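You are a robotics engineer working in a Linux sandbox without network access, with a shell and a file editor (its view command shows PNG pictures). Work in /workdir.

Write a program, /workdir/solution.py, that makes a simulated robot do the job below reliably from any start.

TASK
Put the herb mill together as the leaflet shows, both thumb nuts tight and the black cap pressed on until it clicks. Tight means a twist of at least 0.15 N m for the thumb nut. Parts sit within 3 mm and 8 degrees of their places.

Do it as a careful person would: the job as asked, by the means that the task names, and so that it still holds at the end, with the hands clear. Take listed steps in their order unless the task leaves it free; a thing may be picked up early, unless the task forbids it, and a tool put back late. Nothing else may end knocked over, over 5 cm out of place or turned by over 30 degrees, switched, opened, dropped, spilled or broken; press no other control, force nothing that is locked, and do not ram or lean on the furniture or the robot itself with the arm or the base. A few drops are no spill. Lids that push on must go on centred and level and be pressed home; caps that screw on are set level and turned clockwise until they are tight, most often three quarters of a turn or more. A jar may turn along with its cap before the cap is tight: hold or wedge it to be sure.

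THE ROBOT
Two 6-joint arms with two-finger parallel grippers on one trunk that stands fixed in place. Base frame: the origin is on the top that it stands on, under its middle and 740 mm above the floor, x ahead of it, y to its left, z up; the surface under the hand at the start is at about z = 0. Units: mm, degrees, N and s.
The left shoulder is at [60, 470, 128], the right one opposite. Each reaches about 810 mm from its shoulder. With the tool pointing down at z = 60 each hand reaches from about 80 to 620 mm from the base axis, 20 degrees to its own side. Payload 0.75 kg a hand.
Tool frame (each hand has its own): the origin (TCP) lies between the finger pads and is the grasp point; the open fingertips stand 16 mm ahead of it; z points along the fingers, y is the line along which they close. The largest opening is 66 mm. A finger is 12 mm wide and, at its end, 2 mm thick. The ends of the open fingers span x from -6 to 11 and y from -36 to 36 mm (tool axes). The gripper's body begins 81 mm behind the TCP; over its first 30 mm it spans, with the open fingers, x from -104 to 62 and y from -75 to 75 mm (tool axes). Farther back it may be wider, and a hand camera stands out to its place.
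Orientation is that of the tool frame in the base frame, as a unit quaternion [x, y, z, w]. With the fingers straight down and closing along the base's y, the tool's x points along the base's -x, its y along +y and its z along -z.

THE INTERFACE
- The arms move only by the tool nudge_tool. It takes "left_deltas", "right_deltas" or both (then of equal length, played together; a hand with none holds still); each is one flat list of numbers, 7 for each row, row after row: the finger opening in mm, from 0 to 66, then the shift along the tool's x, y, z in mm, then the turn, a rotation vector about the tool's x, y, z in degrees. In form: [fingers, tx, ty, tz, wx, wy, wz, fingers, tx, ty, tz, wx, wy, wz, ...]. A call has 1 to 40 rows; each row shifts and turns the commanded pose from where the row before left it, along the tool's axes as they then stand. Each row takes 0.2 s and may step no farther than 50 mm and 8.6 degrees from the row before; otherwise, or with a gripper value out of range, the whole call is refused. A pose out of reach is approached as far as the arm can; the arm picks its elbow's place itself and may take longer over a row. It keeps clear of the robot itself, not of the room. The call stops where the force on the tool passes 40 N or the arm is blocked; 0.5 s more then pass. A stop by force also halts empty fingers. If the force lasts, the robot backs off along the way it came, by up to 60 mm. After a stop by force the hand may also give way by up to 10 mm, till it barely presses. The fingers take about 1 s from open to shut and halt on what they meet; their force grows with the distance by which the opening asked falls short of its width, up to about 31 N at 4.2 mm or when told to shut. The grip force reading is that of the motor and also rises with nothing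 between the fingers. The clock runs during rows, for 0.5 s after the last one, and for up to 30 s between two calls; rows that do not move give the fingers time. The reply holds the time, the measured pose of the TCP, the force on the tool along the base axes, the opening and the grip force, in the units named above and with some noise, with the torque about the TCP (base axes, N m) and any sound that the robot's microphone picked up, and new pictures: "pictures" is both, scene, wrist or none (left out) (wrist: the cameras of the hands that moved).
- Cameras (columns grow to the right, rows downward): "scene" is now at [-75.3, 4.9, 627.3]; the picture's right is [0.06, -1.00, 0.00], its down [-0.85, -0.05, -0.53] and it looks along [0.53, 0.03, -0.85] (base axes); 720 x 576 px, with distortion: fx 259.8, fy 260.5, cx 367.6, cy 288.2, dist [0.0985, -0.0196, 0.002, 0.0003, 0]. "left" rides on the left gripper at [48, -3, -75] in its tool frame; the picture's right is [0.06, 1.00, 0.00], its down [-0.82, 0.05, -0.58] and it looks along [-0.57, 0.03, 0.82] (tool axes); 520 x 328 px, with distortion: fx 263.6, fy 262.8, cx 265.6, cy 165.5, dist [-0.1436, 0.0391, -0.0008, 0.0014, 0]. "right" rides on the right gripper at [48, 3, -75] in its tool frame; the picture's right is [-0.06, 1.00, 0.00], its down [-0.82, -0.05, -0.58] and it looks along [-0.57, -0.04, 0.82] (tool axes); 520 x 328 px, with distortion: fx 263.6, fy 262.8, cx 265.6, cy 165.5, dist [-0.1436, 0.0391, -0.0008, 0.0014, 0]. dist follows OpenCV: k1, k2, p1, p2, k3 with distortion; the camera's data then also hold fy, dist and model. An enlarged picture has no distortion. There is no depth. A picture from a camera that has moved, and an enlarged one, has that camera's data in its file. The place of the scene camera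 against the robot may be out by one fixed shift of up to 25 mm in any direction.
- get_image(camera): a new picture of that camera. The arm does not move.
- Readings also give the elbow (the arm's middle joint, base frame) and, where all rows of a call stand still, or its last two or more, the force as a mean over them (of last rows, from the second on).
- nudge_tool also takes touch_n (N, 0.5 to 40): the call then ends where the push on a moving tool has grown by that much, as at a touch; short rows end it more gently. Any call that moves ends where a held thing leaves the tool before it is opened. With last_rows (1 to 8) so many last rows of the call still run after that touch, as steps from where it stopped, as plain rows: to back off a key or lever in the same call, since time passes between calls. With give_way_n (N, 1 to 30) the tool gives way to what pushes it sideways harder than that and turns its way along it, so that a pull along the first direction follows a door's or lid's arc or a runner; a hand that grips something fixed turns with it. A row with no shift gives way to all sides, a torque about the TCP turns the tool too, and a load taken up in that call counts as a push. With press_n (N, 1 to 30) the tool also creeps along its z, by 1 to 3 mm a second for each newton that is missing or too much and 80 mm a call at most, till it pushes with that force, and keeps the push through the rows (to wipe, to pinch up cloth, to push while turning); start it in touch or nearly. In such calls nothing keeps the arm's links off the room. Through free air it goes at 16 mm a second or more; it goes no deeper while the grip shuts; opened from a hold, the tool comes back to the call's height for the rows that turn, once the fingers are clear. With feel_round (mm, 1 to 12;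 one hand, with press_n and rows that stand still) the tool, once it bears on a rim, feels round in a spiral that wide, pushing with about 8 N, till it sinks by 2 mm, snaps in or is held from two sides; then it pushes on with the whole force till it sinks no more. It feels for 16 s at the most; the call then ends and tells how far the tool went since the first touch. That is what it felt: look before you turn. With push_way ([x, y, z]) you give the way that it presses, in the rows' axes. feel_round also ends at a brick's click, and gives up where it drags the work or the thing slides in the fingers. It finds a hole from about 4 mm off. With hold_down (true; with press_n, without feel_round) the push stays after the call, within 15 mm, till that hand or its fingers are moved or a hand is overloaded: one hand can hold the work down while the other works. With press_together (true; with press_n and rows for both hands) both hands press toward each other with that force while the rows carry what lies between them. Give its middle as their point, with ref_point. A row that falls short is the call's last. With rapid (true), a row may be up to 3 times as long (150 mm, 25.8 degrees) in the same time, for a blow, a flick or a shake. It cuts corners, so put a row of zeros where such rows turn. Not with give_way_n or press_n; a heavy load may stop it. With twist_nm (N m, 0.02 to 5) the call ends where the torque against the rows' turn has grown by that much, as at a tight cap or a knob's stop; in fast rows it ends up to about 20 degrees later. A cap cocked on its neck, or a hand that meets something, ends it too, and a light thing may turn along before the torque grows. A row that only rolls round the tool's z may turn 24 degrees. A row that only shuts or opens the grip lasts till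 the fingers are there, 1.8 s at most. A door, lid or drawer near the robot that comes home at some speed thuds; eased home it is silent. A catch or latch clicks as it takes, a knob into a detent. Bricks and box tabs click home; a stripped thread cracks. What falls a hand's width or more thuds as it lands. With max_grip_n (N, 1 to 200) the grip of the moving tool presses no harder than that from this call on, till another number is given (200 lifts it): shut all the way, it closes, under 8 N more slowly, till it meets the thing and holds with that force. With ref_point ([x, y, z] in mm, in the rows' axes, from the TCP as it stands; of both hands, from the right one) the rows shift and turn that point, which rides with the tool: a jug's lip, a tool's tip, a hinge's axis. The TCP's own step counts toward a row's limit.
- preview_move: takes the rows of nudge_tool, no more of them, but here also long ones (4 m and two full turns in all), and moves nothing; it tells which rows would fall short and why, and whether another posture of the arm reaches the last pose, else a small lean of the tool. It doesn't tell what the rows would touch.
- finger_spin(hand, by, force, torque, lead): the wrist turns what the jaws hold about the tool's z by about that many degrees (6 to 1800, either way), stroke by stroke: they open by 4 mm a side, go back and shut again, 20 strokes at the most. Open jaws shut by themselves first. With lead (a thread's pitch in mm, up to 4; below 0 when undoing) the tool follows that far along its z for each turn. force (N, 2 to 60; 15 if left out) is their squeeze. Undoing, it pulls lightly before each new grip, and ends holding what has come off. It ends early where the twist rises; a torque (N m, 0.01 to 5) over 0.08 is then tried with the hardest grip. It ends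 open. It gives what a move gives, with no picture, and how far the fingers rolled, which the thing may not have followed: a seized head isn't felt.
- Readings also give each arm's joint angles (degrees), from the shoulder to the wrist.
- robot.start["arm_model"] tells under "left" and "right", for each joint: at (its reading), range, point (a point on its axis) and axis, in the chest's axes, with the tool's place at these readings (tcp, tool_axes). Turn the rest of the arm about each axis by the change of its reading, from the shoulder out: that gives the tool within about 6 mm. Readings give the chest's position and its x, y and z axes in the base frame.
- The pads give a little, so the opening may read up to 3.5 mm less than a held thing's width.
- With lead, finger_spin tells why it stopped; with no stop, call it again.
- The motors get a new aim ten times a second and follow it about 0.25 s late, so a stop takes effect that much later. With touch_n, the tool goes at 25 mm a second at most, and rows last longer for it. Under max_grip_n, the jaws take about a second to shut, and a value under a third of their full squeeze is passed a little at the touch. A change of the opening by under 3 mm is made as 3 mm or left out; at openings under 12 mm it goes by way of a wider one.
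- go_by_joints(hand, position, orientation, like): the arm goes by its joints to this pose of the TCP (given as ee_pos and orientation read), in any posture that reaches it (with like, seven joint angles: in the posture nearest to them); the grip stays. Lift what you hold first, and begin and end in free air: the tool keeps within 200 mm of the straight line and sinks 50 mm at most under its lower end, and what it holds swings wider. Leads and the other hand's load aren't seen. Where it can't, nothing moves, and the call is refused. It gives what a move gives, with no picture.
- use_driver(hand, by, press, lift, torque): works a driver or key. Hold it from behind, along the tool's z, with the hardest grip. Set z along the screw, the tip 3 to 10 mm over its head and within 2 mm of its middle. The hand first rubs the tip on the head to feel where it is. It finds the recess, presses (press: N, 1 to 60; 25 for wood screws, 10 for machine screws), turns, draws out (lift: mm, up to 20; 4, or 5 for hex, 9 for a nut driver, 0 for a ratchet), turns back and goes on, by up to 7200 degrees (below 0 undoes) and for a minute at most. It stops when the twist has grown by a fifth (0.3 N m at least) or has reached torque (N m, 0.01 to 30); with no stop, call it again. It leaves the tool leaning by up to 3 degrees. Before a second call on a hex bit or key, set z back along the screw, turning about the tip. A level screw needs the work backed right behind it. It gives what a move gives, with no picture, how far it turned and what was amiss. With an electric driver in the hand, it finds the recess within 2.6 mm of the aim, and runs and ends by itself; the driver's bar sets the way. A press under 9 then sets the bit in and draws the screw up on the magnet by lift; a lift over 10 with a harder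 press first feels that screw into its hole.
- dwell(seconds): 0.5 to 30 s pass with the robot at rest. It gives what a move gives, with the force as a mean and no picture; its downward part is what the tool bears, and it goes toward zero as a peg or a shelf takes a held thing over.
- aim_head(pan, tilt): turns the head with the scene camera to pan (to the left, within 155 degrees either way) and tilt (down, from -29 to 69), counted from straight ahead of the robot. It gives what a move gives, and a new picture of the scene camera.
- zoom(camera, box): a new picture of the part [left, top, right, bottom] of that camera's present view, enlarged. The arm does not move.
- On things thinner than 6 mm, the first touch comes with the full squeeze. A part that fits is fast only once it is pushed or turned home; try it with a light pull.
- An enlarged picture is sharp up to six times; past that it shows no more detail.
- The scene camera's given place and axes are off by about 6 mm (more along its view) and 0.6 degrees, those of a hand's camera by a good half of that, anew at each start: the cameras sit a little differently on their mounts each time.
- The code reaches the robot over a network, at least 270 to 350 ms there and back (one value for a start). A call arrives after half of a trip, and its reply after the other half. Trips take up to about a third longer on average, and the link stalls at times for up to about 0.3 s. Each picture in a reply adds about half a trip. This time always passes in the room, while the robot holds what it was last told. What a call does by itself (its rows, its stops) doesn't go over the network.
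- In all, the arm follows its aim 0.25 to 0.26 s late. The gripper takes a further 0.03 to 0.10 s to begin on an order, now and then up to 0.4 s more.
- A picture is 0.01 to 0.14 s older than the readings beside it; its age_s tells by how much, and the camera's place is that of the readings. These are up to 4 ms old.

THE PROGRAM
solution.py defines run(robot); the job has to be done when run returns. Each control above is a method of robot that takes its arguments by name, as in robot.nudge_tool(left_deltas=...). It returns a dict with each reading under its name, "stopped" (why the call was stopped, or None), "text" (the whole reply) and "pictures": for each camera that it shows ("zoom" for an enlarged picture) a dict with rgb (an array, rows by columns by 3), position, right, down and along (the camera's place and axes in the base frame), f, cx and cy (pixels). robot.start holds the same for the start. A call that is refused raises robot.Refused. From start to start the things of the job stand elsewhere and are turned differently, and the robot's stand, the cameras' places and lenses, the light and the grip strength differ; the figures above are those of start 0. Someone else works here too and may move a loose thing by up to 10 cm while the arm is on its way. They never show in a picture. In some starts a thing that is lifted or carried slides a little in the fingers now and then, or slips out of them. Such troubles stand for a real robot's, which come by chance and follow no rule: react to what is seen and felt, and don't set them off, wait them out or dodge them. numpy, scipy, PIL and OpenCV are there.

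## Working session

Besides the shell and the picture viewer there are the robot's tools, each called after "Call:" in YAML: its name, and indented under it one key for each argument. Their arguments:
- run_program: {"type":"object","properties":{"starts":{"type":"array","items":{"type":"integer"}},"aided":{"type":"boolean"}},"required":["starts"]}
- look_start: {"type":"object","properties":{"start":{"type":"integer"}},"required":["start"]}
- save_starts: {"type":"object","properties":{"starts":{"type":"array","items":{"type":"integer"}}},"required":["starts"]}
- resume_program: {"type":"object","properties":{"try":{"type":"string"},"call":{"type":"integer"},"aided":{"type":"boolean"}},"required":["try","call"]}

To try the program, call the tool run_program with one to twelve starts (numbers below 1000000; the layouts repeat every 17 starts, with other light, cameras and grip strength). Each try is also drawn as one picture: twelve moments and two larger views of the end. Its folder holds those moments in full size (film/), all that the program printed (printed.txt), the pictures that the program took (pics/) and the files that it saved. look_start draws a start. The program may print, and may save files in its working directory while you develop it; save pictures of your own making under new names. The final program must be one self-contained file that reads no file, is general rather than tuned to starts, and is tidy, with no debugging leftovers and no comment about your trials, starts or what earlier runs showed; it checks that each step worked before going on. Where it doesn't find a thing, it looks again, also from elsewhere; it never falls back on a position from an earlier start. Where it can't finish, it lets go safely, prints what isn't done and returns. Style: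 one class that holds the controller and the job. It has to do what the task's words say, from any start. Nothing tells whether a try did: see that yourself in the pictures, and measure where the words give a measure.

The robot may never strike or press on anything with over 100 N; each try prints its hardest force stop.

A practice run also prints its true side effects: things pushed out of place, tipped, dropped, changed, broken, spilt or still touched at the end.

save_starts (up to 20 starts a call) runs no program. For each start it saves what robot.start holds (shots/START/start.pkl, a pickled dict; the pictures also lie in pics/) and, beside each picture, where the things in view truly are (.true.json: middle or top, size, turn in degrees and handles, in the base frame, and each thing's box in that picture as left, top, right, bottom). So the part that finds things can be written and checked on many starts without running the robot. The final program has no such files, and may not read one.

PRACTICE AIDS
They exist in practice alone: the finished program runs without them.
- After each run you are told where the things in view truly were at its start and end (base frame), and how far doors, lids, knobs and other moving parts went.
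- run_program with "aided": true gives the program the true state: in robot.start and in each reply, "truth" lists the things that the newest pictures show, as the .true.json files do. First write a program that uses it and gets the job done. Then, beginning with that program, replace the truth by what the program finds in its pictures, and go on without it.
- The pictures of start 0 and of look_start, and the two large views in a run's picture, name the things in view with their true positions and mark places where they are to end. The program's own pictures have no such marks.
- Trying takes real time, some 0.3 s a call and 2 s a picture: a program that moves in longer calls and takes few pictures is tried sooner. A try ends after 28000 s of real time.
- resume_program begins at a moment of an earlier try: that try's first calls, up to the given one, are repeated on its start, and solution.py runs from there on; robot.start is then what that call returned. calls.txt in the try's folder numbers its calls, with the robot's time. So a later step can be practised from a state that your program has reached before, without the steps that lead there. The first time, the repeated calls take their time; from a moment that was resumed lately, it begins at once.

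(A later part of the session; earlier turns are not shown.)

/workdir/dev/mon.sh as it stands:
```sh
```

Call:
run_program:
  starts: [0,1,5,6,11,13,14,16]
  aided: true

```text
start 0: the program ran to its end; ended at 526 s after 153 calls; force stops 0; side effects: none; picture: runs/045_start0/film.png
truly, at the start (base frame, mm): mill box middle [183.0, 183.0, 19.0], turned 138.0 degrees; burr spindle middle [199.0, 79.0, 58.0], turned 59.0 degrees; burr ring middle [225.0, -64.0, 10.0], turned 167.0 degrees; mill hopper middle [428.0, 297.0, 24.0], turned 131.0 degrees; hopper lid middle [269.0, 396.0, 8.0], turned 68.0 degrees; setting collar middle [192.0, -374.0, 5.0], turned 9.0 degrees; crank handle middle [208.0, -218.0, 17.0], turned 106.0 degrees; thumb nut middle [453.0, -339.0, 7.0], turned -11.0 degrees; thumb nut middle [442.0, -225.0, 7.0], turned -4.0 degrees; spindle cap middle [443.0, -42.0, 8.0], turned 48.0 degrees; spindle rest middle [420.0, -130.0, 11.0], turned -90.0 degrees; leaflet middle [627.0, 25.0, 133.0], turned -91.0 degrees
truly, at the end (base frame, mm): mill box middle [119.0, 84.0, 19.0], turned -22.0 degrees; burr spindle middle [161.0, 9.0, 10.0], turned -55.0 degrees; burr ring middle [225.0, -64.0, 10.0], turned 167.0 degrees; mill hopper middle [428.0, 297.0, 24.0], turned 131.0 degrees; hopper lid middle [269.0, 396.0, 8.0], turned 68.0 degrees; setting collar middle [192.0, -374.0, 5.0], turned 9.0 degrees; crank handle middle [208.0, -218.0, 17.0], turned 106.0 degrees; thumb nut middle [453.0, -339.0, 7.0], turned -11.0 degrees; thumb nut middle [442.0, -225.0, 7.0], turned -4.0 degrees; spindle cap middle [443.0, -42.0, 8.0], turned 48.0 degrees
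Attempt 1 to fit the box failed: the box slipped out of the fingers.
Attempt 2 to fit the box failed: no hand can bring the box to its place.
Attempt 3 to fit the box failed: no hand can bring the box to its place.
Attempt 4 to fit the box failed: no hand can bring the box to its place.
Giving up: it was not possible to fit the box.
Not done: spindle, ring, hopper, first nut, second nut, lid, collar, crank, cap, box.

start 1: the program ran to its end; ended at 243 s after 115 calls; force stops 0; side effects: none; picture: runs/045_start1/film.png
truly, at the start (base frame, mm): mill box middle [135.0, 283.0, 19.0], turned -82.0 degrees; burr spindle middle [440.0, -6.0, 58.0], turned -59.0 degrees; burr ring middle [227.0, 189.0, 10.0], turned -55.0 degrees; mill hopper middle [385.0, 460.0, 24.0], turned 76.0 degrees; hopper lid middle [215.0, 396.0, 8.0], turned 151.0 degrees; setting collar middle [226.0, 59.0, 5.0], turned -54.0 degrees; crank handle middle [455.0, 146.0, 17.0], turned 160.0 degrees; thumb nut middle [244.0, -325.0, 7.0], turned 44.0 degrees; thumb nut middle [498.0, -4.0, 7.0], turned 121.0 degrees; spindle cap middle [300.0, -346.0, 8.0], turned 53.0 degrees
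truly, at the end (base frame, mm): mill box middle [336.0, 79.0, 27.0], turned -90.0 degrees; burr spindle middle [440.0, -6.0, 58.0], turned -59.0 degrees; burr ring middle [227.0, 189.0, 10.0], turned -55.0 degrees; mill hopper middle [385.0, 460.0, 24.0], turned 76.0 degrees; hopper lid middle [215.0, 396.0, 8.0], turned 151.0 degrees; setting collar middle [226.0, 59.0, 5.0], turned -54.0 degrees; crank handle middle [455.0, 146.0, 17.0], turned 160.0 degrees; thumb nut middle [244.0, -325.0, 7.0], turned 44.0 degrees; thumb nut middle [498.0, -4.0, 7.0], turned 121.0 degrees; spindle cap middle [300.0, -346.0, 8.0], turned 53.0 degrees
Not done: spindle, ring, hopper, first nut, second nut, lid, collar, crank, cap.

start 5: the program ran to its end; ended at 1109 s after 592 calls; force stops 10, the hardest at 46 N; side effects: none; picture: runs/045_start5/film.png
truly, at the start (base frame, mm): mill box middle [196.0, 236.0, 19.0], turned 134.0 degrees; burr spindle middle [426.0, 35.0, 58.0], turned -169.0 degrees; burr ring middle [168.0, 91.0, 10.0], turned -112.0 degrees; mill hopper middle [396.0, 284.0, 24.0], turned -107.0 degrees; hopper lid middle [206.0, 411.0, 8.0], turned 126.0 degrees; setting collar middle [114.0, -185.0, 5.0], turned 154.0 degrees; crank handle middle [113.0, -3.0, 17.0], turned 180.0 degrees; thumb nut middle [335.0, -252.0, 7.0], turned 58.0 degrees; thumb nut middle [161.0, -132.0, 7.0], turned 86.0 degrees; spindle cap middle [341.0, -348.0, 8.0], turned 32.0 degrees
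truly, at the end (base frame, mm): mill box middle [267.0, -159.0, 19.0], turned -92.0 degrees; burr spindle middle [426.0, 35.0, 58.0], turned -169.0 degrees; burr ring middle [159.0, 95.0, 10.0], turned -110.0 degrees; mill hopper middle [396.0, 284.0, 24.0], turned -107.0 degrees; hopper lid middle [206.0, 411.0, 8.0], turned 126.0 degrees; setting collar middle [114.0, -185.0, 5.0], turned 154.0 degrees; crank handle middle [113.0, -3.0, 17.0], turned 180.0 degrees; thumb nut middle [335.0, -252.0, 7.0], turned 58.0 degrees; thumb nut middle [161.0, -132.0, 7.0], turned 86.0 degrees; spindle cap middle [341.0, -348.0, 8.0], turned 32.0 degrees
Attempt 1 to fit the box failed: the left arm was stopped: stopped in row 2 (left hand): the force on the tool passed its limit at 42 N (the readings are from after the stop); the commanded pose is now the measured one.
Attempt 2 to fit the box failed: the left arm was stopped: stopped in row 2 (left hand): the force on the tool passed its limit at 42 N (the readings are from after the stop); the commanded pose is now the measured one.
Attempt 3 to fit the box failed: the box does not show in the fingers.
Attempt 4 to fit the box failed: the left arm was stopped: stopped in row 2 (left hand): the force on the tool passed its limit at 43 N (the readings are from after the stop); the commanded pose is now the measured one.
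Attempt 5 to fit the box failed: the left arm was stopped: stopped in row 2 (left hand): the force on the tool passed its limit at 44 N (the readings are from after the stop); the commanded pose is now the measured one.
Attempt 6 to fit the box failed: the left arm was stopped: stopped in row 2 (left hand): the force on the tool passed its limit at 46 N (the readings are from after the stop); the commanded pose is now the measured one.
Attempt 7 to fit the box failed: the left arm was stopped: stopped in row 2 (left hand): the force on the tool passed its limit at 41 N (the readings are from after the stop); the commanded pose is now the measured one.
Attempt 8 to fit the box failed: the left arm was stopped: stopped in row 2 (left hand): the force on the tool passed its limit at 45 N (the readings are from after the stop); the commanded pose is now the measured one.
Attempt 9 to fit the box failed: the fingers missed the box.
Giving up: it was not possible to fit the box.
Not done: spindle, ring, hopper, first nut, second nut, lid, collar, crank, cap, box.

start 6: the program ran to its end; ended at 135 s after 61 calls; force stops 0; side effects: none; picture: runs/045_start6/film.png
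truly, at the start (base frame, mm): mill box middle [205.0, 331.0, 19.0], turned -62.0 degrees; burr spindle middle [407.0, 56.0, 58.0], turned -104.0 degrees; burr ring middle [175.0, 15.0, 10.0], turned 176.0 degrees; mill hopper middle [418.0, 437.0, 24.0], turned -160.0 degrees; hopper lid middle [232.0, 461.0, 8.0], turned 178.0 degrees; setting collar middle [361.0, -225.0, 5.0], turned -103.0 degrees; crank handle middle [182.0, -237.0, 17.0], turned -9.0 degrees; thumb nut middle [183.0, -154.0, 7.0], turned 12.0 degrees; thumb nut middle [65.0, -274.0, 7.0], turned 65.0 degrees; spindle cap middle [214.0, 192.0, 8.0], turned -170.0 degrees; leaflet middle [582.0, 97.0, 133.0], turned -90.0 degrees
truly, at the end (base frame, mm): mill box middle [141.0, 338.0, 19.0], turned -51.0 degrees; burr spindle middle [407.0, 56.0, 58.0], turned -104.0 degrees; burr ring middle [175.0, 15.0, 10.0], turned 176.0 degrees; mill hopper middle [418.0, 437.0, 24.0], turned -160.0 degrees; hopper lid middle [232.0, 461.0, 8.0], turned 178.0 degrees; setting collar middle [361.0, -225.0, 5.0], turned -103.0 degrees; crank handle middle [182.0, -237.0, 17.0], turned -9.0 degrees; thumb nut middle [183.0, -154.0, 7.0], turned 12.0 degrees; thumb nut middle [65.0, -274.0, 7.0], turned 65.0 degrees; spindle cap middle [214.0, 192.0, 8.0], turned -170.0 degrees
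Attempt 1 to fit the box failed: the box is not where it was.
Not done: spindle, ring, hopper, first nut, second nut, lid, collar, crank, cap.

start 11: the program ran to its end; ended at 346 s after 174 calls; force stops 0; side effects: none; picture: runs/045_start11/film.png
truly, at the start (base frame, mm): mill box middle [81.0, 263.0, 19.0], turned -24.0 degrees; burr spindle middle [481.0, -277.0, 58.0], turned -125.0 degrees; burr ring middle [324.0, -304.0, 10.0], turned 174.0 degrees; mill hopper middle [381.0, 237.0, 24.0], turned 114.0 degrees; hopper lid middle [153.0, 51.0, 8.0], turned -18.0 degrees; setting collar middle [286.0, -138.0, 5.0], turned -19.0 degrees; crank handle middle [122.0, -268.0, 17.0], turned 14.0 degrees; thumb nut middle [428.0, -197.0, 7.0], turned 71.0 degrees; thumb nut middle [128.0, -69.0, 7.0], turned 122.0 degrees; spindle cap middle [288.0, -86.0, 8.0], turned 97.0 degrees; spindle rest middle [370.0, -130.0, 11.0], turned -90.0 degrees; leaflet middle [569.0, -21.0, 133.0], turned -91.0 degrees
truly, at the end (base frame, mm): mill box middle [284.0, 31.0, 27.0], turned -91.0 degrees; burr spindle middle [481.0, -277.0, 58.0], turned -125.0 degrees; burr ring middle [324.0, -304.0, 10.0], turned 174.0 degrees; mill hopper middle [381.0, 237.0, 24.0], turned 114.0 degrees; hopper lid middle [154.0, 51.0, 8.0], turned -18.0 degrees; setting collar middle [286.0, -138.0, 5.0], turned -19.0 degrees; crank handle middle [122.0, -268.0, 17.0], turned 14.0 degrees; thumb nut middle [428.0, -197.0, 7.0], turned 71.0 degrees; thumb nut middle [128.0, -69.0, 7.0], turned 122.0 degrees; spindle cap middle [288.0, -86.0, 8.0], turned 97.0 degrees
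Attempt 1 to fit the box failed: the box is not home.
Attempt 2 to fit the box failed: the box is not home.
Not done: spindle, ring, hopper, first nut, second nut, lid, collar, crank, cap.

start 13: the program ran to its end; ended at 307 s after 128 calls; force stops 0; side effects: none; picture: runs/045_start13/film.png
truly, at the start (base frame, mm): mill box middle [142.0, 248.0, 19.0], turned 125.0 degrees; burr spindle middle [167.0, -146.0, 58.0], turned 3.0 degrees; burr ring middle [367.0, -191.0, 10.0], turned 40.0 degrees; mill hopper middle [425.0, 236.0, 24.0], turned -103.0 degrees; hopper lid middle [352.0, 399.0, 8.0], turned 116.0 degrees; setting collar middle [354.0, -306.0, 5.0], turned 106.0 degrees; crank handle middle [114.0, -199.0, 17.0], turned -73.0 degrees; thumb nut middle [564.0, -216.0, 7.0], turned 70.0 degrees; thumb nut middle [252.0, -303.0, 7.0], turned -37.0 degrees; spindle cap middle [366.0, -256.0, 8.0], turned 165.0 degrees; spindle rest middle [420.0, -80.0, 11.0], turned -90.0 degrees; leaflet middle [628.0, 156.0, 133.0], turned -95.0 degrees
truly, at the end (base frame, mm): mill box middle [335.0, 80.0, 27.0], turned -91.0 degrees; burr spindle middle [167.0, -146.0, 58.0], turned 3.0 degrees; burr ring middle [367.0, -191.0, 10.0], turned 40.0 degrees; mill hopper middle [425.0, 236.0, 24.0], turned -103.0 degrees; hopper lid middle [352.0, 399.0, 8.0], turned 116.0 degrees; setting collar middle [354.0, -306.0, 5.0], turned 106.0 degrees; crank handle middle [114.0, -199.0, 17.0], turned -73.0 degrees; thumb nut middle [564.0, -216.0, 7.0], turned 70.0 degrees; thumb nut middle [252.0, -303.0, 7.0], turned -37.0 degrees; spindle cap middle [366.0, -256.0, 8.0], turned 165.0 degrees
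Attempt 1 to fit the box failed: the box is not where it was.
Not done: spindle, ring, hopper, first nut, second nut, lid, collar, crank, cap.

start 14: the program ran to its end; ended at 1203 s after 410 calls; force stops 1, the hardest at 44 N; side effects: none; picture: runs/045_start14/film.png
truly, at the start (base frame, mm): mill box middle [151.0, -43.0, 19.0], turned 178.0 degrees; burr spindle middle [240.0, 88.0, 66.0], turned -167.0 degrees; burr ring middle [167.0, 87.0, 10.0], turned -8.0 degrees; mill hopper middle [422.0, 387.0, 24.0], turned 0.0 degrees; hopper lid middle [242.0, 266.0, 8.0], turned 166.0 degrees; setting collar middle [371.0, -165.0, 5.0], turned -102.0 degrees; crank handle middle [263.0, -215.0, 17.0], turned 126.0 degrees; thumb nut middle [144.0, -195.0, 7.0], turned -74.0 degrees; thumb nut middle [389.0, -249.0, 7.0], turned -19.0 degrees; spindle cap middle [106.0, -273.0, 8.0], turned -151.0 degrees; leaflet middle [592.0, 71.0, 133.0], turned -91.0 degrees; spindle rest middle [370.0, -80.0, 11.0], turned -90.0 degrees
truly, at the end (base frame, mm): mill box middle [187.0, 142.0, 28.0], turned -85.0 degrees; burr spindle middle [157.0, 247.0, 10.0], turned 90.0 degrees; burr ring middle [168.0, 87.0, 10.0], turned -8.0 degrees; mill hopper middle [422.0, 387.0, 24.0], turned 0.0 degrees; hopper lid middle [244.0, 268.0, 8.0], turned 165.0 degrees; setting collar middle [371.0, -165.0, 5.0], turned -102.0 degrees; crank handle middle [263.0, -215.0, 17.0], turned 126.0 degrees; thumb nut middle [144.0, -195.0, 7.0], turned -74.0 degrees; thumb nut middle [389.0, -249.0, 7.0], turned -19.0 degrees; spindle cap middle [106.0, -273.0, 8.0], turned -151.0 degrees
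Attempt 1 to fit the box failed: the left arm was stopped: stopped in row 2 (left hand): the force on the tool passed its limit at 44 N (the readings are from after the stop); the commanded pose is now the measured one.
Attempt 2 to fit the box failed: no hand can bring the box to its place.
Attempt 3 to fit the box failed: no hand can bring the box to its place.
Attempt 4 to fit the box failed: no hand can bring the box to its place.
Giving up: it was not possible to fit the box.
Not done: spindle, ring, hopper, first nut, second nut, lid, collar, crank, cap, box.

start 16: the program ran to its end; ended at 222 s after 104 calls; force stops 0; side effects: none; picture: runs/045_start16/film.png
truly, at the start (base frame, mm): mill box middle [454.0, 177.0, 19.0], turned -85.0 degrees; burr spindle middle [495.0, -78.0, 58.0], turned -96.0 degrees; burr ring middle [305.0, 177.0, 10.0], turned 86.0 degrees; mill hopper middle [401.0, 292.0, 24.0], turned -18.0 degrees; hopper lid middle [295.0, 464.0, 8.0], turned 100.0 degrees; setting collar middle [332.0, -240.0, 5.0], turned -134.0 degrees; crank handle middle [471.0, 48.0, 17.0], turned -82.0 degrees; thumb nut middle [484.0, -197.0, 7.0], turned 6.0 degrees; thumb nut middle [435.0, -55.0, 7.0], turned 101.0 degrees; spindle cap middle [230.0, -10.0, 8.0], turned -139.0 degrees; spindle rest middle [420.0, -130.0, 11.0], turned -90.0 degrees; leaflet middle [639.0, 30.0, 133.0], turned -90.0 degrees
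truly, at the end (base frame, mm): mill box middle [336.0, 29.0, 27.0], turned -90.0 degrees; burr spindle middle [495.0, -78.0, 58.0], turned -96.0 degrees; burr ring middle [305.0, 177.0, 10.0], turned 86.0 degrees; mill hopper middle [401.0, 292.0, 24.0], turned -18.0 degrees; hopper lid middle [295.0, 464.0, 8.0], turned 100.0 degrees; setting collar middle [332.0, -240.0, 5.0], turned -134.0 degrees; crank handle middle [471.0, 48.0, 17.0], turned -82.0 degrees; thumb nut middle [484.0, -197.0, 7.0], turned 6.0 degrees; thumb nut middle [435.0, -55.0, 7.0], turned 101.0 degrees; spindle cap middle [230.0, -10.0, 8.0], turned -139.0 degrees
Not done: spindle, ring, hopper, first nut, second nut, lid, collar, crank, cap.
```

```bash
cd /workdir/dev; wc -l src/*; ls; ls /workdir/runs | tail -30; ps aux | grep mon.sh | head
```

```text
   188 src/10_geometry.py
   214 src/20_shapes.py
   267 src/30_vision.py
    82 src/40_arm.py
   420 src/50_controller.py
   151 src/60_finding.py
   352 src/70_handling.py
    85 src/80_job.py
   111 src/85_rest.py
   118 src/90_run.py
  1988 total
__pycache__
a.txt
arm.py
b.txt
ba.py
ba0.py
ba2.py
build.py
core.py
debug.py
ed.py
h.py
kin.py
lib.py
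mill.py
mm.py
models.py
mon.sh
mon.txt
mont.py
mv.pkl
mv2.pkl
mv3.pkl
parts0.pkl
parts0.py
src
src_043
t1.py
t10.py
t11.py
t12.py
t13.py
t14.py
t15.py
t16.py
t17.py
t18.py
t19.py
t2.py
t20.py
t21.py
t22.py
t23.py
t24.py
t25.py
t26.py
t3.py
t30.py
t31.py
t4.py
t5.py
t6.py
t7.py
t8.py
t9.py
x1.py
x10.py
x11.py
x2.py
x3.py
x4.py
x5.py
x6.py
x7.py
x8.py
x9.py
041_start4
041_start5
041_start6
041_start9
042_start0
042_start1
042_start10
042_start2
042_start4
042_start5
042_start6
042_start9
043_start0
043_start1
043_start11
043_start12
043_start13
043_start14
043_start16
043_start5
044_start0
044_start16
045_start0
045_start1
045_start11
045_start13
045_start14
045_start16
045_start5
045_start6
agent     6854  0.0  0.1   5392  4208 ?        S    Dec26   0:00 bash mon.sh
agent     8799  0.0  0.0   4320  2692 ?        S    00:12   0:00 grep mon.sh
```

```bash
cd /workdir/dev; cat src/10_geometry.py src/20_shapes.py
```

```text
"""Put the herb mill together with two soft arms, guided by their cameras.

Things are found by fitting edge models of them to the pictures. All poses are
4 x 4 matrices in the mill's frame: the origin lies on the table under the
spindle, x points away from the robot and z up. Units are mm, degrees and N.
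"""
import re
from contextlib import suppress
from functools import lru_cache, partial
from itertools import product
from types import SimpleNamespace as Record

import cv2
import numpy as np
from scipy.optimize import least_squares
from scipy.spatial import ConvexHull, cKDTree
from scipy.spatial.transform import Rotation

AHEAD, LEFT, UP = np.eye(3)
HOME = np.eye(4)


# ------------------------------------------------------------------ poses

def turn(vector):
    return cv2.Rodrigues(np.radians(np.asarray(vector, float)))[0]


def rotvec(pose):
    return Rotation.from_matrix(pose[:3, :3]).as_rotvec(degrees=True)


def frame(place=(0, 0, 0), axes=None):
    pose = np.eye(4)
    pose[:3, 3] = place
    if axes is not None:
        pose[:3, :3] = axes
    return pose


def upright(place, yaw=0.0):
    return frame(place, turn(UP * yaw))


def inverse(pose):
    return frame(-pose[:3, :3].T @ pose[:3, 3], pose[:3, :3].T)


def carry(pose, points):
    return np.asarray(points, float) @ pose[:3, :3].T + pose[:3, 3]


def shifted(pose, change):
    """The pose moved by change[:3] and turned about its origin by change[3:]."""
    return frame(pose[:3, 3] + change[:3], turn(change[3:6]) @ pose[:3, :3])


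def difference(pose, other):
    """The change that takes the other pose to this one."""
    return np.r_[pose[:3, 3] - other[:3, 3], rotvec(pose @ inverse(other))]


def raised(pose, height):
    return frame(UP * height) @ pose


def pointing(yaw, lean):
    """Tool axes with the fingers down, leaning forward in the direction yaw."""
    return turn(UP * yaw) @ turn([0, -lean, 0]) @ np.diag([-1.0, 1.0, -1.0])


def heading(vector):
    return np.degrees(np.arctan2(vector[1], vector[0]))


def slant(pose):
    return np.degrees(np.arccos(np.clip(pose[2, 2], -1, 1)))


def wrap(angle, period=360):
    return (angle + period / 2) % period - period / 2


def norm(vectors):
    return np.linalg.norm(vectors, axis=-1)


def unit(vectors):
    return vectors / (norm(vectors)[..., None] + 1e-12)


# ----------------------------------------------------------------- shapes
# A loft is a stack of closed rings of corners; a solid is a set of lofts.

def lathe(profile, at=(0, 0), sides=40, phase=0):
    angle = np.radians(phase + np.arange(sides) * 360 / sides)
    return np.array([np.c_[at[0] + r * np.cos(angle), at[1] + r * np.sin(angle), np.full(sides, z)]
                     for r, z in profile])


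def oblong(x0, x1, y0, y1, z):
    return [(x0, y0, z), (x1, y0, z), (x1, y1, z), (x0, y1, z)]


def closed(*rings):
    rings = np.array(rings, float)
    ends = [np.tile(ring.mean(0), (len(ring), 1)) for ring in (rings[0], rings[-1])]
    return np.array([ends[0], *rings, ends[1]])


def prism(corners, z0, z1):
    return closed(*[np.c_[corners, np.full(len(corners), z)] for z in (z0, z1)])


def block(x0, x1, y0, y1, z0, z1):
    return closed(oblong(x0, x1, y0, y1, z0), oblong(x0, x1, y0, y1, z1))


def tongue(start, end, radius):
    """The outline of a strip along x with a round end."""
    angle = np.linspace(-np.pi / 2, np.pi / 2, 11)
    return np.r_[np.c_[end + radius * np.cos(angle), radius * np.sin(angle)],
                 [(start, radius), (start, -radius)]]


def mirrored(loft):
    return (loft * [1, -1, 1])[:, ::-1]


def solid(lofts, spacing=1.0, counts=None):
    """The faces of the lofts, and points along their edges with the normals to both sides."""
    faces, normals, edges = [], [], []
    for rings in lofts:
        beside = np.roll(rings, -1, 1)
        quads = np.stack([rings[:-1], beside[:-1], beside[1:], rings[1:]], 2)
        normal = unit(np.cross(quads[:, :, 2] - quads[:, :, 0], quads[:, :, 3] - quads[:, :, 1]))
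        first = normal[-1:] if np.allclose(rings[0], rings[-1]) else -normal[:1]
        faces.append(quads.reshape(-1, 4, 3))
        normals.append(normal.reshape(-1, 3))
        for ends, other in ((beside[:-1], np.r_[first, normal[:-1]]), (rings[1:], np.roll(normal, 1, 1))):
            edges.append(np.stack([rings[:-1], ends, other, normal], 2).reshape(-1, 4, 3))
    edges = np.concatenate(edges)
    length = norm(edges[:, 1] - edges[:, 0])
    bend = np.sum(edges[:, 2] * edges[:, 3], 1)
    if counts is None:
        counts = np.maximum(1, np.round(length / spacing)).astype(int) * ((length > 1e-6) & (bend < 0.99999))
    index = np.repeat(np.arange(len(edges)), counts)
    share = (np.arange(len(index)) - (np.cumsum(counts) - counts)[index] + 0.5) / counts[index]
    start, end, left, right = edges[index].transpose(1, 0, 2)
    return Record(faces=np.concatenate(faces), normals=np.concatenate(normals), counts=counts,
                  points=start + (end - start) * share[:, None], along=unit(end - start),
                  left=left, right=right, crease=bend[index] < 0.88, length=length[index] / counts[index])


def merged(solids):
    """Solids, each at its pose, as one."""
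    whole = Record(**{field: np.concatenate([getattr(shape, field) for shape, _ in solids])
                      for field in ("crease", "length")})
    for field in ("faces", "points", "normals", "along", "left", "right"):
        setattr(whole, field, np.concatenate([
            getattr(shape, field) @ pose[:3, :3].T + pose[:3, 3] * (field in ("faces", "points"))
            for shape, pose in solids]))
    return whole


def surface(shape, spacing=3.0):
    """Points spread over the faces of a solid."""
    points = []
    for a, b, c, d in shape.faces:
        u, v = (np.linspace(0, 1, 2 + int(max(norm(p), norm(q)) / spacing))
                for p, q in ((b - a, c - d), (d - a, c - b)))
        near, far = a + u[:, None] * (b - a), d + u[:, None] * (c - d)
        points.append((near + v[:, None, None] * (far - near)).reshape(-1, 3))
    points = np.concatenate(points)
    return points[np.unique(np.round(points / spacing * 1.2), axis=0, return_index=True)[1]]


def hidden(shape, eye, points):
    """Which of the points the solid hides from the eye."""
    front = np.sum((eye - shape.faces[:, 0]) * shape.normals, 1) > 0
    faces, normals, rays = (a.astype(np.float32) for a in
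                            (shape.faces[front] - eye, shape.normals[front], points - eye))
    hit = rays @ normals.T - np.sum(faces[:, 0] * normals, 1) < -0.25
    for k in range(4):
        hit &= rays @ np.cross(faces[:, k], faces[:, (k + 1) % 4]).T <= 1e-3
    return hit.any(1)


# ------------------------------------------------- the mill and its parts

STUD_Y, SPINDLE_TOP, FLOOR, PLATE = 60.0, 168.0, 7.0, 67.1
ORDER = ["spindle", "ring", "hopper", "first nut", "second nut", "lid", "collar", "crank", "cap", "box"]
KIND = {"hopper": "hopper", "box": "box", "lid": "lid", "spindle rest": "rest", "crank": "crank", "ring": "ring",
        "spindle": "spindle", "collar": "collar", "first nut": "nut", "second nut": "nut", "cap": "cap"}
LIKENESS = {"hopper": 0.7, "box": 0.72, "lid": 0.68, "rest": 0.74, "crank": 0.73, "ring": 0.7, "spindle": 0.73,
            "collar": 0.73, "nut": 0.74, "cap": 0.82}      # the least share of a thing's edges that must fit


def mill_lofts():
    corner = np.arctan2(76, 54)
    angle = np.r_[np.linspace(-corner, corner, 13)[:-1], np.linspace(corner, np.pi - corner, 9)[:-1]]
    ways = np.c_[np.cos(np.r_[angle, angle + np.pi]), np.sin(np.r_[angle, angle + np.pi])]
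    rim = 1 / np.max(np.abs(ways) / [54, 76], 1)[:, None]
    plate = np.array([np.c_[ways * r, np.full(len(ways), z)] for r, z in (
        (19.5, 57.9), (rim, 57.9), (rim, 67.1), (27.9, 67.1), (27.9, 74.5), (24.5, 74.5), (23.5, 73.5),
        (23.5, 67.4), (19.5, 67.4), (19.5, 57.9))])
    wall = block(-49.5, 50, 30.1, 44.7, 6.5, 57.9)
    stud = lathe([(8.6, 67.1), (8.1, 75.3), (3.1, 75.3), (3.1, 87.4), (2.5, 88), (0, 88)], (0, STUD_Y), 24)
    return [plate, wall, mirrored(wall), stud, mirrored(stud), block(-77.9, 55.8, -56, 56, 0, 6.5),
            block(-11.9, 11.9, -78.2, 78.2, 0, 2.1), block(-49.5, -39, -30.1, 30.1, 48, 57.9),
            lathe([(9.3, 50), (9.3, 67.8), (5.6, 67.8), (3.8, 66), (3.8, 50)], sides=32)]


def spindle_lofts():
    return [lathe([(0, 0), (2.7, 0), (3.7, 1), (3.7, 15.1), (14.9, 15.1), (6.1, 35.4), (4.8, 35.4), (4.8, 92.6),
                   (4.1, 93.4), (0, 93.4)], sides=32),
            lathe([(4.5, 93.4), (4.5, 105.1), (3, 106.4), (0, 106.4)], sides=6, phase=30),
            lathe([(3, 106.4), (3, 114), (2, 115), (0, 115)], sides=24)]


def hopper_lofts():
    ear = prism(tongue(25, STUD_Y, 9.55), 0, 5.9)
    hole = lathe([(3.21, 5.91), (3.2, 5.91), (3.2, 0)], (STUD_Y, 0), 20)
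    bridge = block(9.3, 34, -2.8, 2.8, 42, 45.7)
    return [lathe([(25, 0), (28.1, 0), (28.1, 12.1), (20.7, 12.4), (36.1, 35.9), (36.1, 48), (33.1, 48),
                   (33.1, 35.9), (17.7, 12.4), (25, 0)]),
            lathe([(4.9, 36), (10.3, 36), (10.3, 48), (4.9, 48), (4.9, 36)], sides=24),
            *[loft * [s, s, 1] for loft in (ear, hole, bridge) for s in (1, -1)]]


def crank_lofts():
    return [lathe([(0, 0), (9.1, 0), (9.1, 12), (0, 12)], sides=32), block(7, 65.2, -5.6, 5.6, 0.1, 3.1),
            lathe([(4.56, 12.01), (4.55, 12.01), (4.55, 9)], sides=6, phase=30),
            lathe([(5.9, 3.1), (5.9, 8.6), (10.85, 17.3), (10.85, 28), (6, 33), (0, 33)], (57.6, 0), 32)]


def box_lofts():
    def ring(front, back, side, cut, z):
        return [(front, -side, z), (back - 2.3 * cut, -side, z), (back, cut - side, z), (back, side - cut, z),
                (back - 2.3 * cut, side, z), (front, side, z)]

    knob = lathe([(0, -52.5), (7.1, -52.5), (7.7, -51.9), (7.7, -42.6), (3.8, -42.6), (3.8, -35.5)], (0, 20), 20)
    return [closed(*[ring(-35.5, 52.5, 29, 2.6, z) for z in (0, 38)],
                   *[ring(-27.3, 46.6, 24.9, 0.1, z) for z in (38, 4.8)]), knob[..., [2, 0, 1]]]


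def leaflet_lofts():
    return [closed(oblong(-96, -93, -210, 210, 1), oblong(53, 56, -210, 210, 265)), block(-90, 96, -210, 210, 0, 2)]


LOFTS = {
    "mill": mill_lofts(), "leaflet": leaflet_lofts(), "spindle": spindle_lofts(), "hopper": hopper_lofts(),
    "crank": crank_lofts(), "box": box_lofts(),
    "rest": [block(-32, 32, -32, 32, 0, 22), lathe([(4.51, 22.01), (4.5, 22.01), (4.5, 17)])],
    "ring": [lathe([(16.5, 0), (23, 0), (23, 19), (22, 20), (17.4, 20), (12.9, 11.8), (16.5, 0)])],
    "nut": [lathe([(3.2, 0), (7.2, 0), (7.2, 4.3), (11.6, 4.3), (11.6, 14), (3.2, 14), (3.2, 0)])],
    "lid": [lathe([(5.2, 0), (37, 0), (37, 3), (12.1, 3), (12.1, 15), (5.2, 15), (5.2, 0)])],
    "collar": [lathe([(5.15, 0), (16.3, 0), (16.3, 10), (6.3, 10), (5.15, 8.8), (5.15, 0)])],
    "cap": [lathe([(0, 0), (8.8, 0), (8.8, 11.4), (5, 15), (0, 15)])],
}
SHAPES = {kind: solid(lofts, {"mill": 1.5, "leaflet": 4}.get(kind, 1)) for kind, lofts in LOFTS.items()}
SPACING = {kind: {"mill": 4.5, "leaflet": 10}.get(kind, 3) for kind in SHAPES}
CLOUDS = {kind: surface(shape, SPACING[kind]) for kind, shape in SHAPES.items()}
# For each part that is held about its axis: the width there, the height of the grip from above and from
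# below, the lowest height for the fingertips, and the best lean of the hand (below 0 its camera is on top).
GRIPS = {"spindle": (9.6, 66, 66, 45, 24), "ring": (46, 15, 4, 8.6, 16), "hopper": (20.6, 43.5, 40, 36, -16),
         "nut": (23.2, 9, 7.5, 3.5, 0), "lid": (24.2, 10, 7, 4.4, -24), "collar": (33.3, 6.5, 3.5, 1.4, -24),
         "crank": (16, 7.5, 4, 1.6, -24), "cap": (17.5, 8, 3.5, 2, -24)}
# The height of each part in its place, and the heights above that at which it meets a hole or a pin.
SEATS = {"spindle": (52.7, [15.1]), "ring": (67.5, [100, 7]), "hopper": (76, [56, 12]), "nut": (82, [6]),
         "lid": (124, [44]), "collar": (139, [29]), "crank": (149, [19, 10]), "cap": (161, [7])}
BOX_DEPTH = 88.0    # how far the box goes into the mill
KNOB = np.array([-53.0, 0.0, 20.0])     # the end of the box's knob
STROKE = 40.0       # how far the fingers can turn a nut beside the hopper
TWIST = 0.22        # N m that a nut has to withstand; 0.15 counts as tight
PERIOD = {"box": 360, "crank": 360, "leaflet": 360, "hopper": 180, "rest": 90}     # of the looks of what is not round


# ------------------------------------------------------------ the gripper

def finger_rings(opening, thickness):
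    return np.array([[(-33, 7, -54), (36, 7, -54), (36, 21, -54), (-33, 21, -54)],
                     [(-15.6, 3.1, -14), (15.5, 3.1, -14), (15.5, thickness[0], -14), (-15.6, thickness[1], -14)],
                     [(-4.5, 0, 16), (5.7, 0, 16), (5.7, thickness[2], 16), (-4.5, thickness[2], 16)]]
                    ) + [0, opening / 2, 0]


def finger_solid(opening):
    """The fingers as their own camera sees them; only the edges near the tips are kept."""
    finger = closed(*finger_rings(opening, (5.7, 14.9, 0.55)))
    shape = solid([finger, mirrored(finger)], 0.7)
    near = shape.points[:, 2] > -13.9
    for field in ("points", "along", "left", "right", "crease", "length"):
        setattr(shape, field, getattr(shape, field)[near])
    return shape


@lru_cache(maxsize=None)
def hand_hull(opening):
    """Six-sided blocks that enclose the hand, as planes in the tool's frame; its body has room to spare."""
    rings = finger_rings(opening, (11.5, 11.5, 2))
    finger = [closed(*rings[:2]), closed(*rings[1:]), block(-28, 28, opening / 2, opening / 2 + 28, -76, -52)]
    lofts = [*finger, *map(mirrored, finger), block(-41, 39, -78, 78, -112, -70), block(30, 71, -17, 17, -107, -69),
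             block(-113, -30, -28, 28, -159, -95), block(-43, 43, -41, 41, -240, -112)]
    shape = solid(lofts, 1000)
    keep = np.tile(np.isin(np.arange(12), (0, 4, 5, 6, 7, 8)), len(lofts))
    normals = shape.normals[keep]
    return Record(normals=normals.astype(np.float32),
                  corners=np.concatenate([loft[1:3].reshape(-1, 3) for loft in lofts]),
                  levels=np.max(shape.faces[keep] @ normals[..., None], (1, 2)).astype(np.float32))


def hull_gap(hull, pose, cloud):
    """How far the hull, at the pose, keeps from the points."""
    points = (cloud - pose[:3, 3].astype(np.float32)) @ pose[:3, :3].astype(np.float32)
    points = points[np.all((points > hull.corners.min(0) - 30) & (points < hull.corners.max(0) + 30), 1)]
    heights = hull.normals @ points.T - hull.levels[:, None]
    return float(heights.reshape(len(heights) // 6, 6, -1).max(1).min(initial=30))


def slot(depth):
    """The box's pose with its rear end this far into the mill."""
    return frame([depth - 102, 0, FLOOR])


def in_slot(pose, depth):
    """Whether a box in this pose is in its slot, at least so deep."""
    return slot(depth)[0, 3] < pose[0, 3] < 0 and abs(pose[1, 3]) < 8 and abs(heading(pose[:3, 0])) < 12 and slant(pose) < 12


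def gripping(place, axes, past):
    """The tool's pose with the fingertips this far past a place."""
    return frame(place + axes[:, 2] * (past - 16), axes)


def touching_knob(axes):
    """The pose, in the box's frame, in which the shut fingers just touch the end of its knob."""
    tool = gripping(KNOB, axes, 4 * (1 - axes[0, 2]))
    while hull_gap(hand_hull(0), tool, CLOUDS["box"]) < 0:
        tool = frame([-1, 0, 0]) @ tool
    return tool


def seat_at(pose, *passes, cost=0):
    return Record(pose=pose, passes=passes, cost=cost)


def period(kind, pose):
    """The turn on the table after which a thing looks the same again; 0 if every turn does."""
    return PERIOD.get(kind, 0) if abs(pose[2, 2]) > 0.98 else 360


@lru_cache(maxsize=None)
def stances(kind):
    """The poses in which a part can rest on the table, the upright one first."""
    found, cloud = [HOME], CLOUDS[kind]
    faces = np.unique(ConvexHull(SHAPES[kind].faces.reshape(-1, 3)).equations.round(4), axis=0)
    heights = -(faces[:, :3] @ cloud.mean(0) + faces[:, 3])
    for face, height in sorted(zip(faces, heights), key=lambda entry: entry[1]):
        foot, down = cloud.mean(0) + height * face[:3], unit(face[:3])
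        if kind not in PERIOD:
            down = np.array([norm(down[:2]), 0, down[2]])
        axes = turn([0, 180 - slant(frame(axes=np.tile(down, (3, 1)))), 0]) @ turn(UP * -heading(down))
        if np.all(faces[:, :3] @ foot + faces[:, 3] < 0.02) and all(axes[2] @ other[2, :3] < 0.95 for other in found):
            found.append(frame(UP * -(cloud @ axes[2]).min(), axes))
    return [stance for stance in found if stance[2, 3] < 60]


def resting(kind):
    """The stances that are steady enough to put a part down in."""
    return [stance for stance in stances(kind)
            if (slant(stance) < 1 and kind != "spindle") or (70 < slant(stance) < 100 and stance[2, 3] < 30)]


@lru_cache(maxsize=None)
def grasps(kind, fallen=False):
    """The ways to hold a part: the tool's pose in the part's frame, the width held and the opening before."""
    found = []
    if kind == "box":
        for lean, yaw in product(range(-63, 64, 7), (0, 180)):
            steep = max(0, abs(lean) - 40) / 15
            found += [(gripping([x, 0, 26], pointing(yaw, lean), 8), 58, 66, steep) for x in (-28, -16)]
            found += [(gripping([-31.4, y, 34.5], pointing(yaw + 90, lean), 4), 8.2, 20, 2 + steep) for y in (-14, 0, 14)]
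    else:
        width, above, below, floor, best = GRIPS[kind]
        ways = [(lean, above, above - floor) for lean in range(0, 57, 8)]
        if fallen:
            ways += [(lean, above, above - 1.5) for lean in (48, 56) if floor > 2] + [(90, (above + below) / 2, np.inf)]
            ways += [(lean, below, CLOUDS[kind][:, 2].max() - below - 1.5) for lean in (124, 132)]
        for lean, height, room in ways:
            across, along = np.sin(np.radians(lean)), abs(np.cos(np.radians(lean)))
            past = min((room - 5.7 * across) / along, 16 if lean < 45 else max((width / 2 - 1.5 - 5.7 * along) / across, 4))
            yaws = range(30, 360, 60) if kind == "crank" else range(0, 360, 15)     # the crank's hub has six flats
            found += [(gripping(UP * height, pointing(yaw, way), past), width, width + 14,
                       min(abs(way - best), 80) / 20 + (lean > 45) + 0.2 * max(0, 4 - past))
                      for yaw, way in product(yaws, {lean, -lean})]
    cloud, usable = CLOUDS[kind].astype(np.float32), []
    for pose, width, opening, cost in found:
        if all(hull_gap(hand_hull(opening), pose @ frame(UP * -back), cloud) > 0.8 for back in (0, 12, 25)):
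            cramped = max(0, 6 - hull_gap(hand_hull(opening + 2), raised(pose, 5), cloud))
            usable.append(Record(pose=pose, width=width, opening=opening, cost=cost + 0.5 * cramped))
    return usable
```

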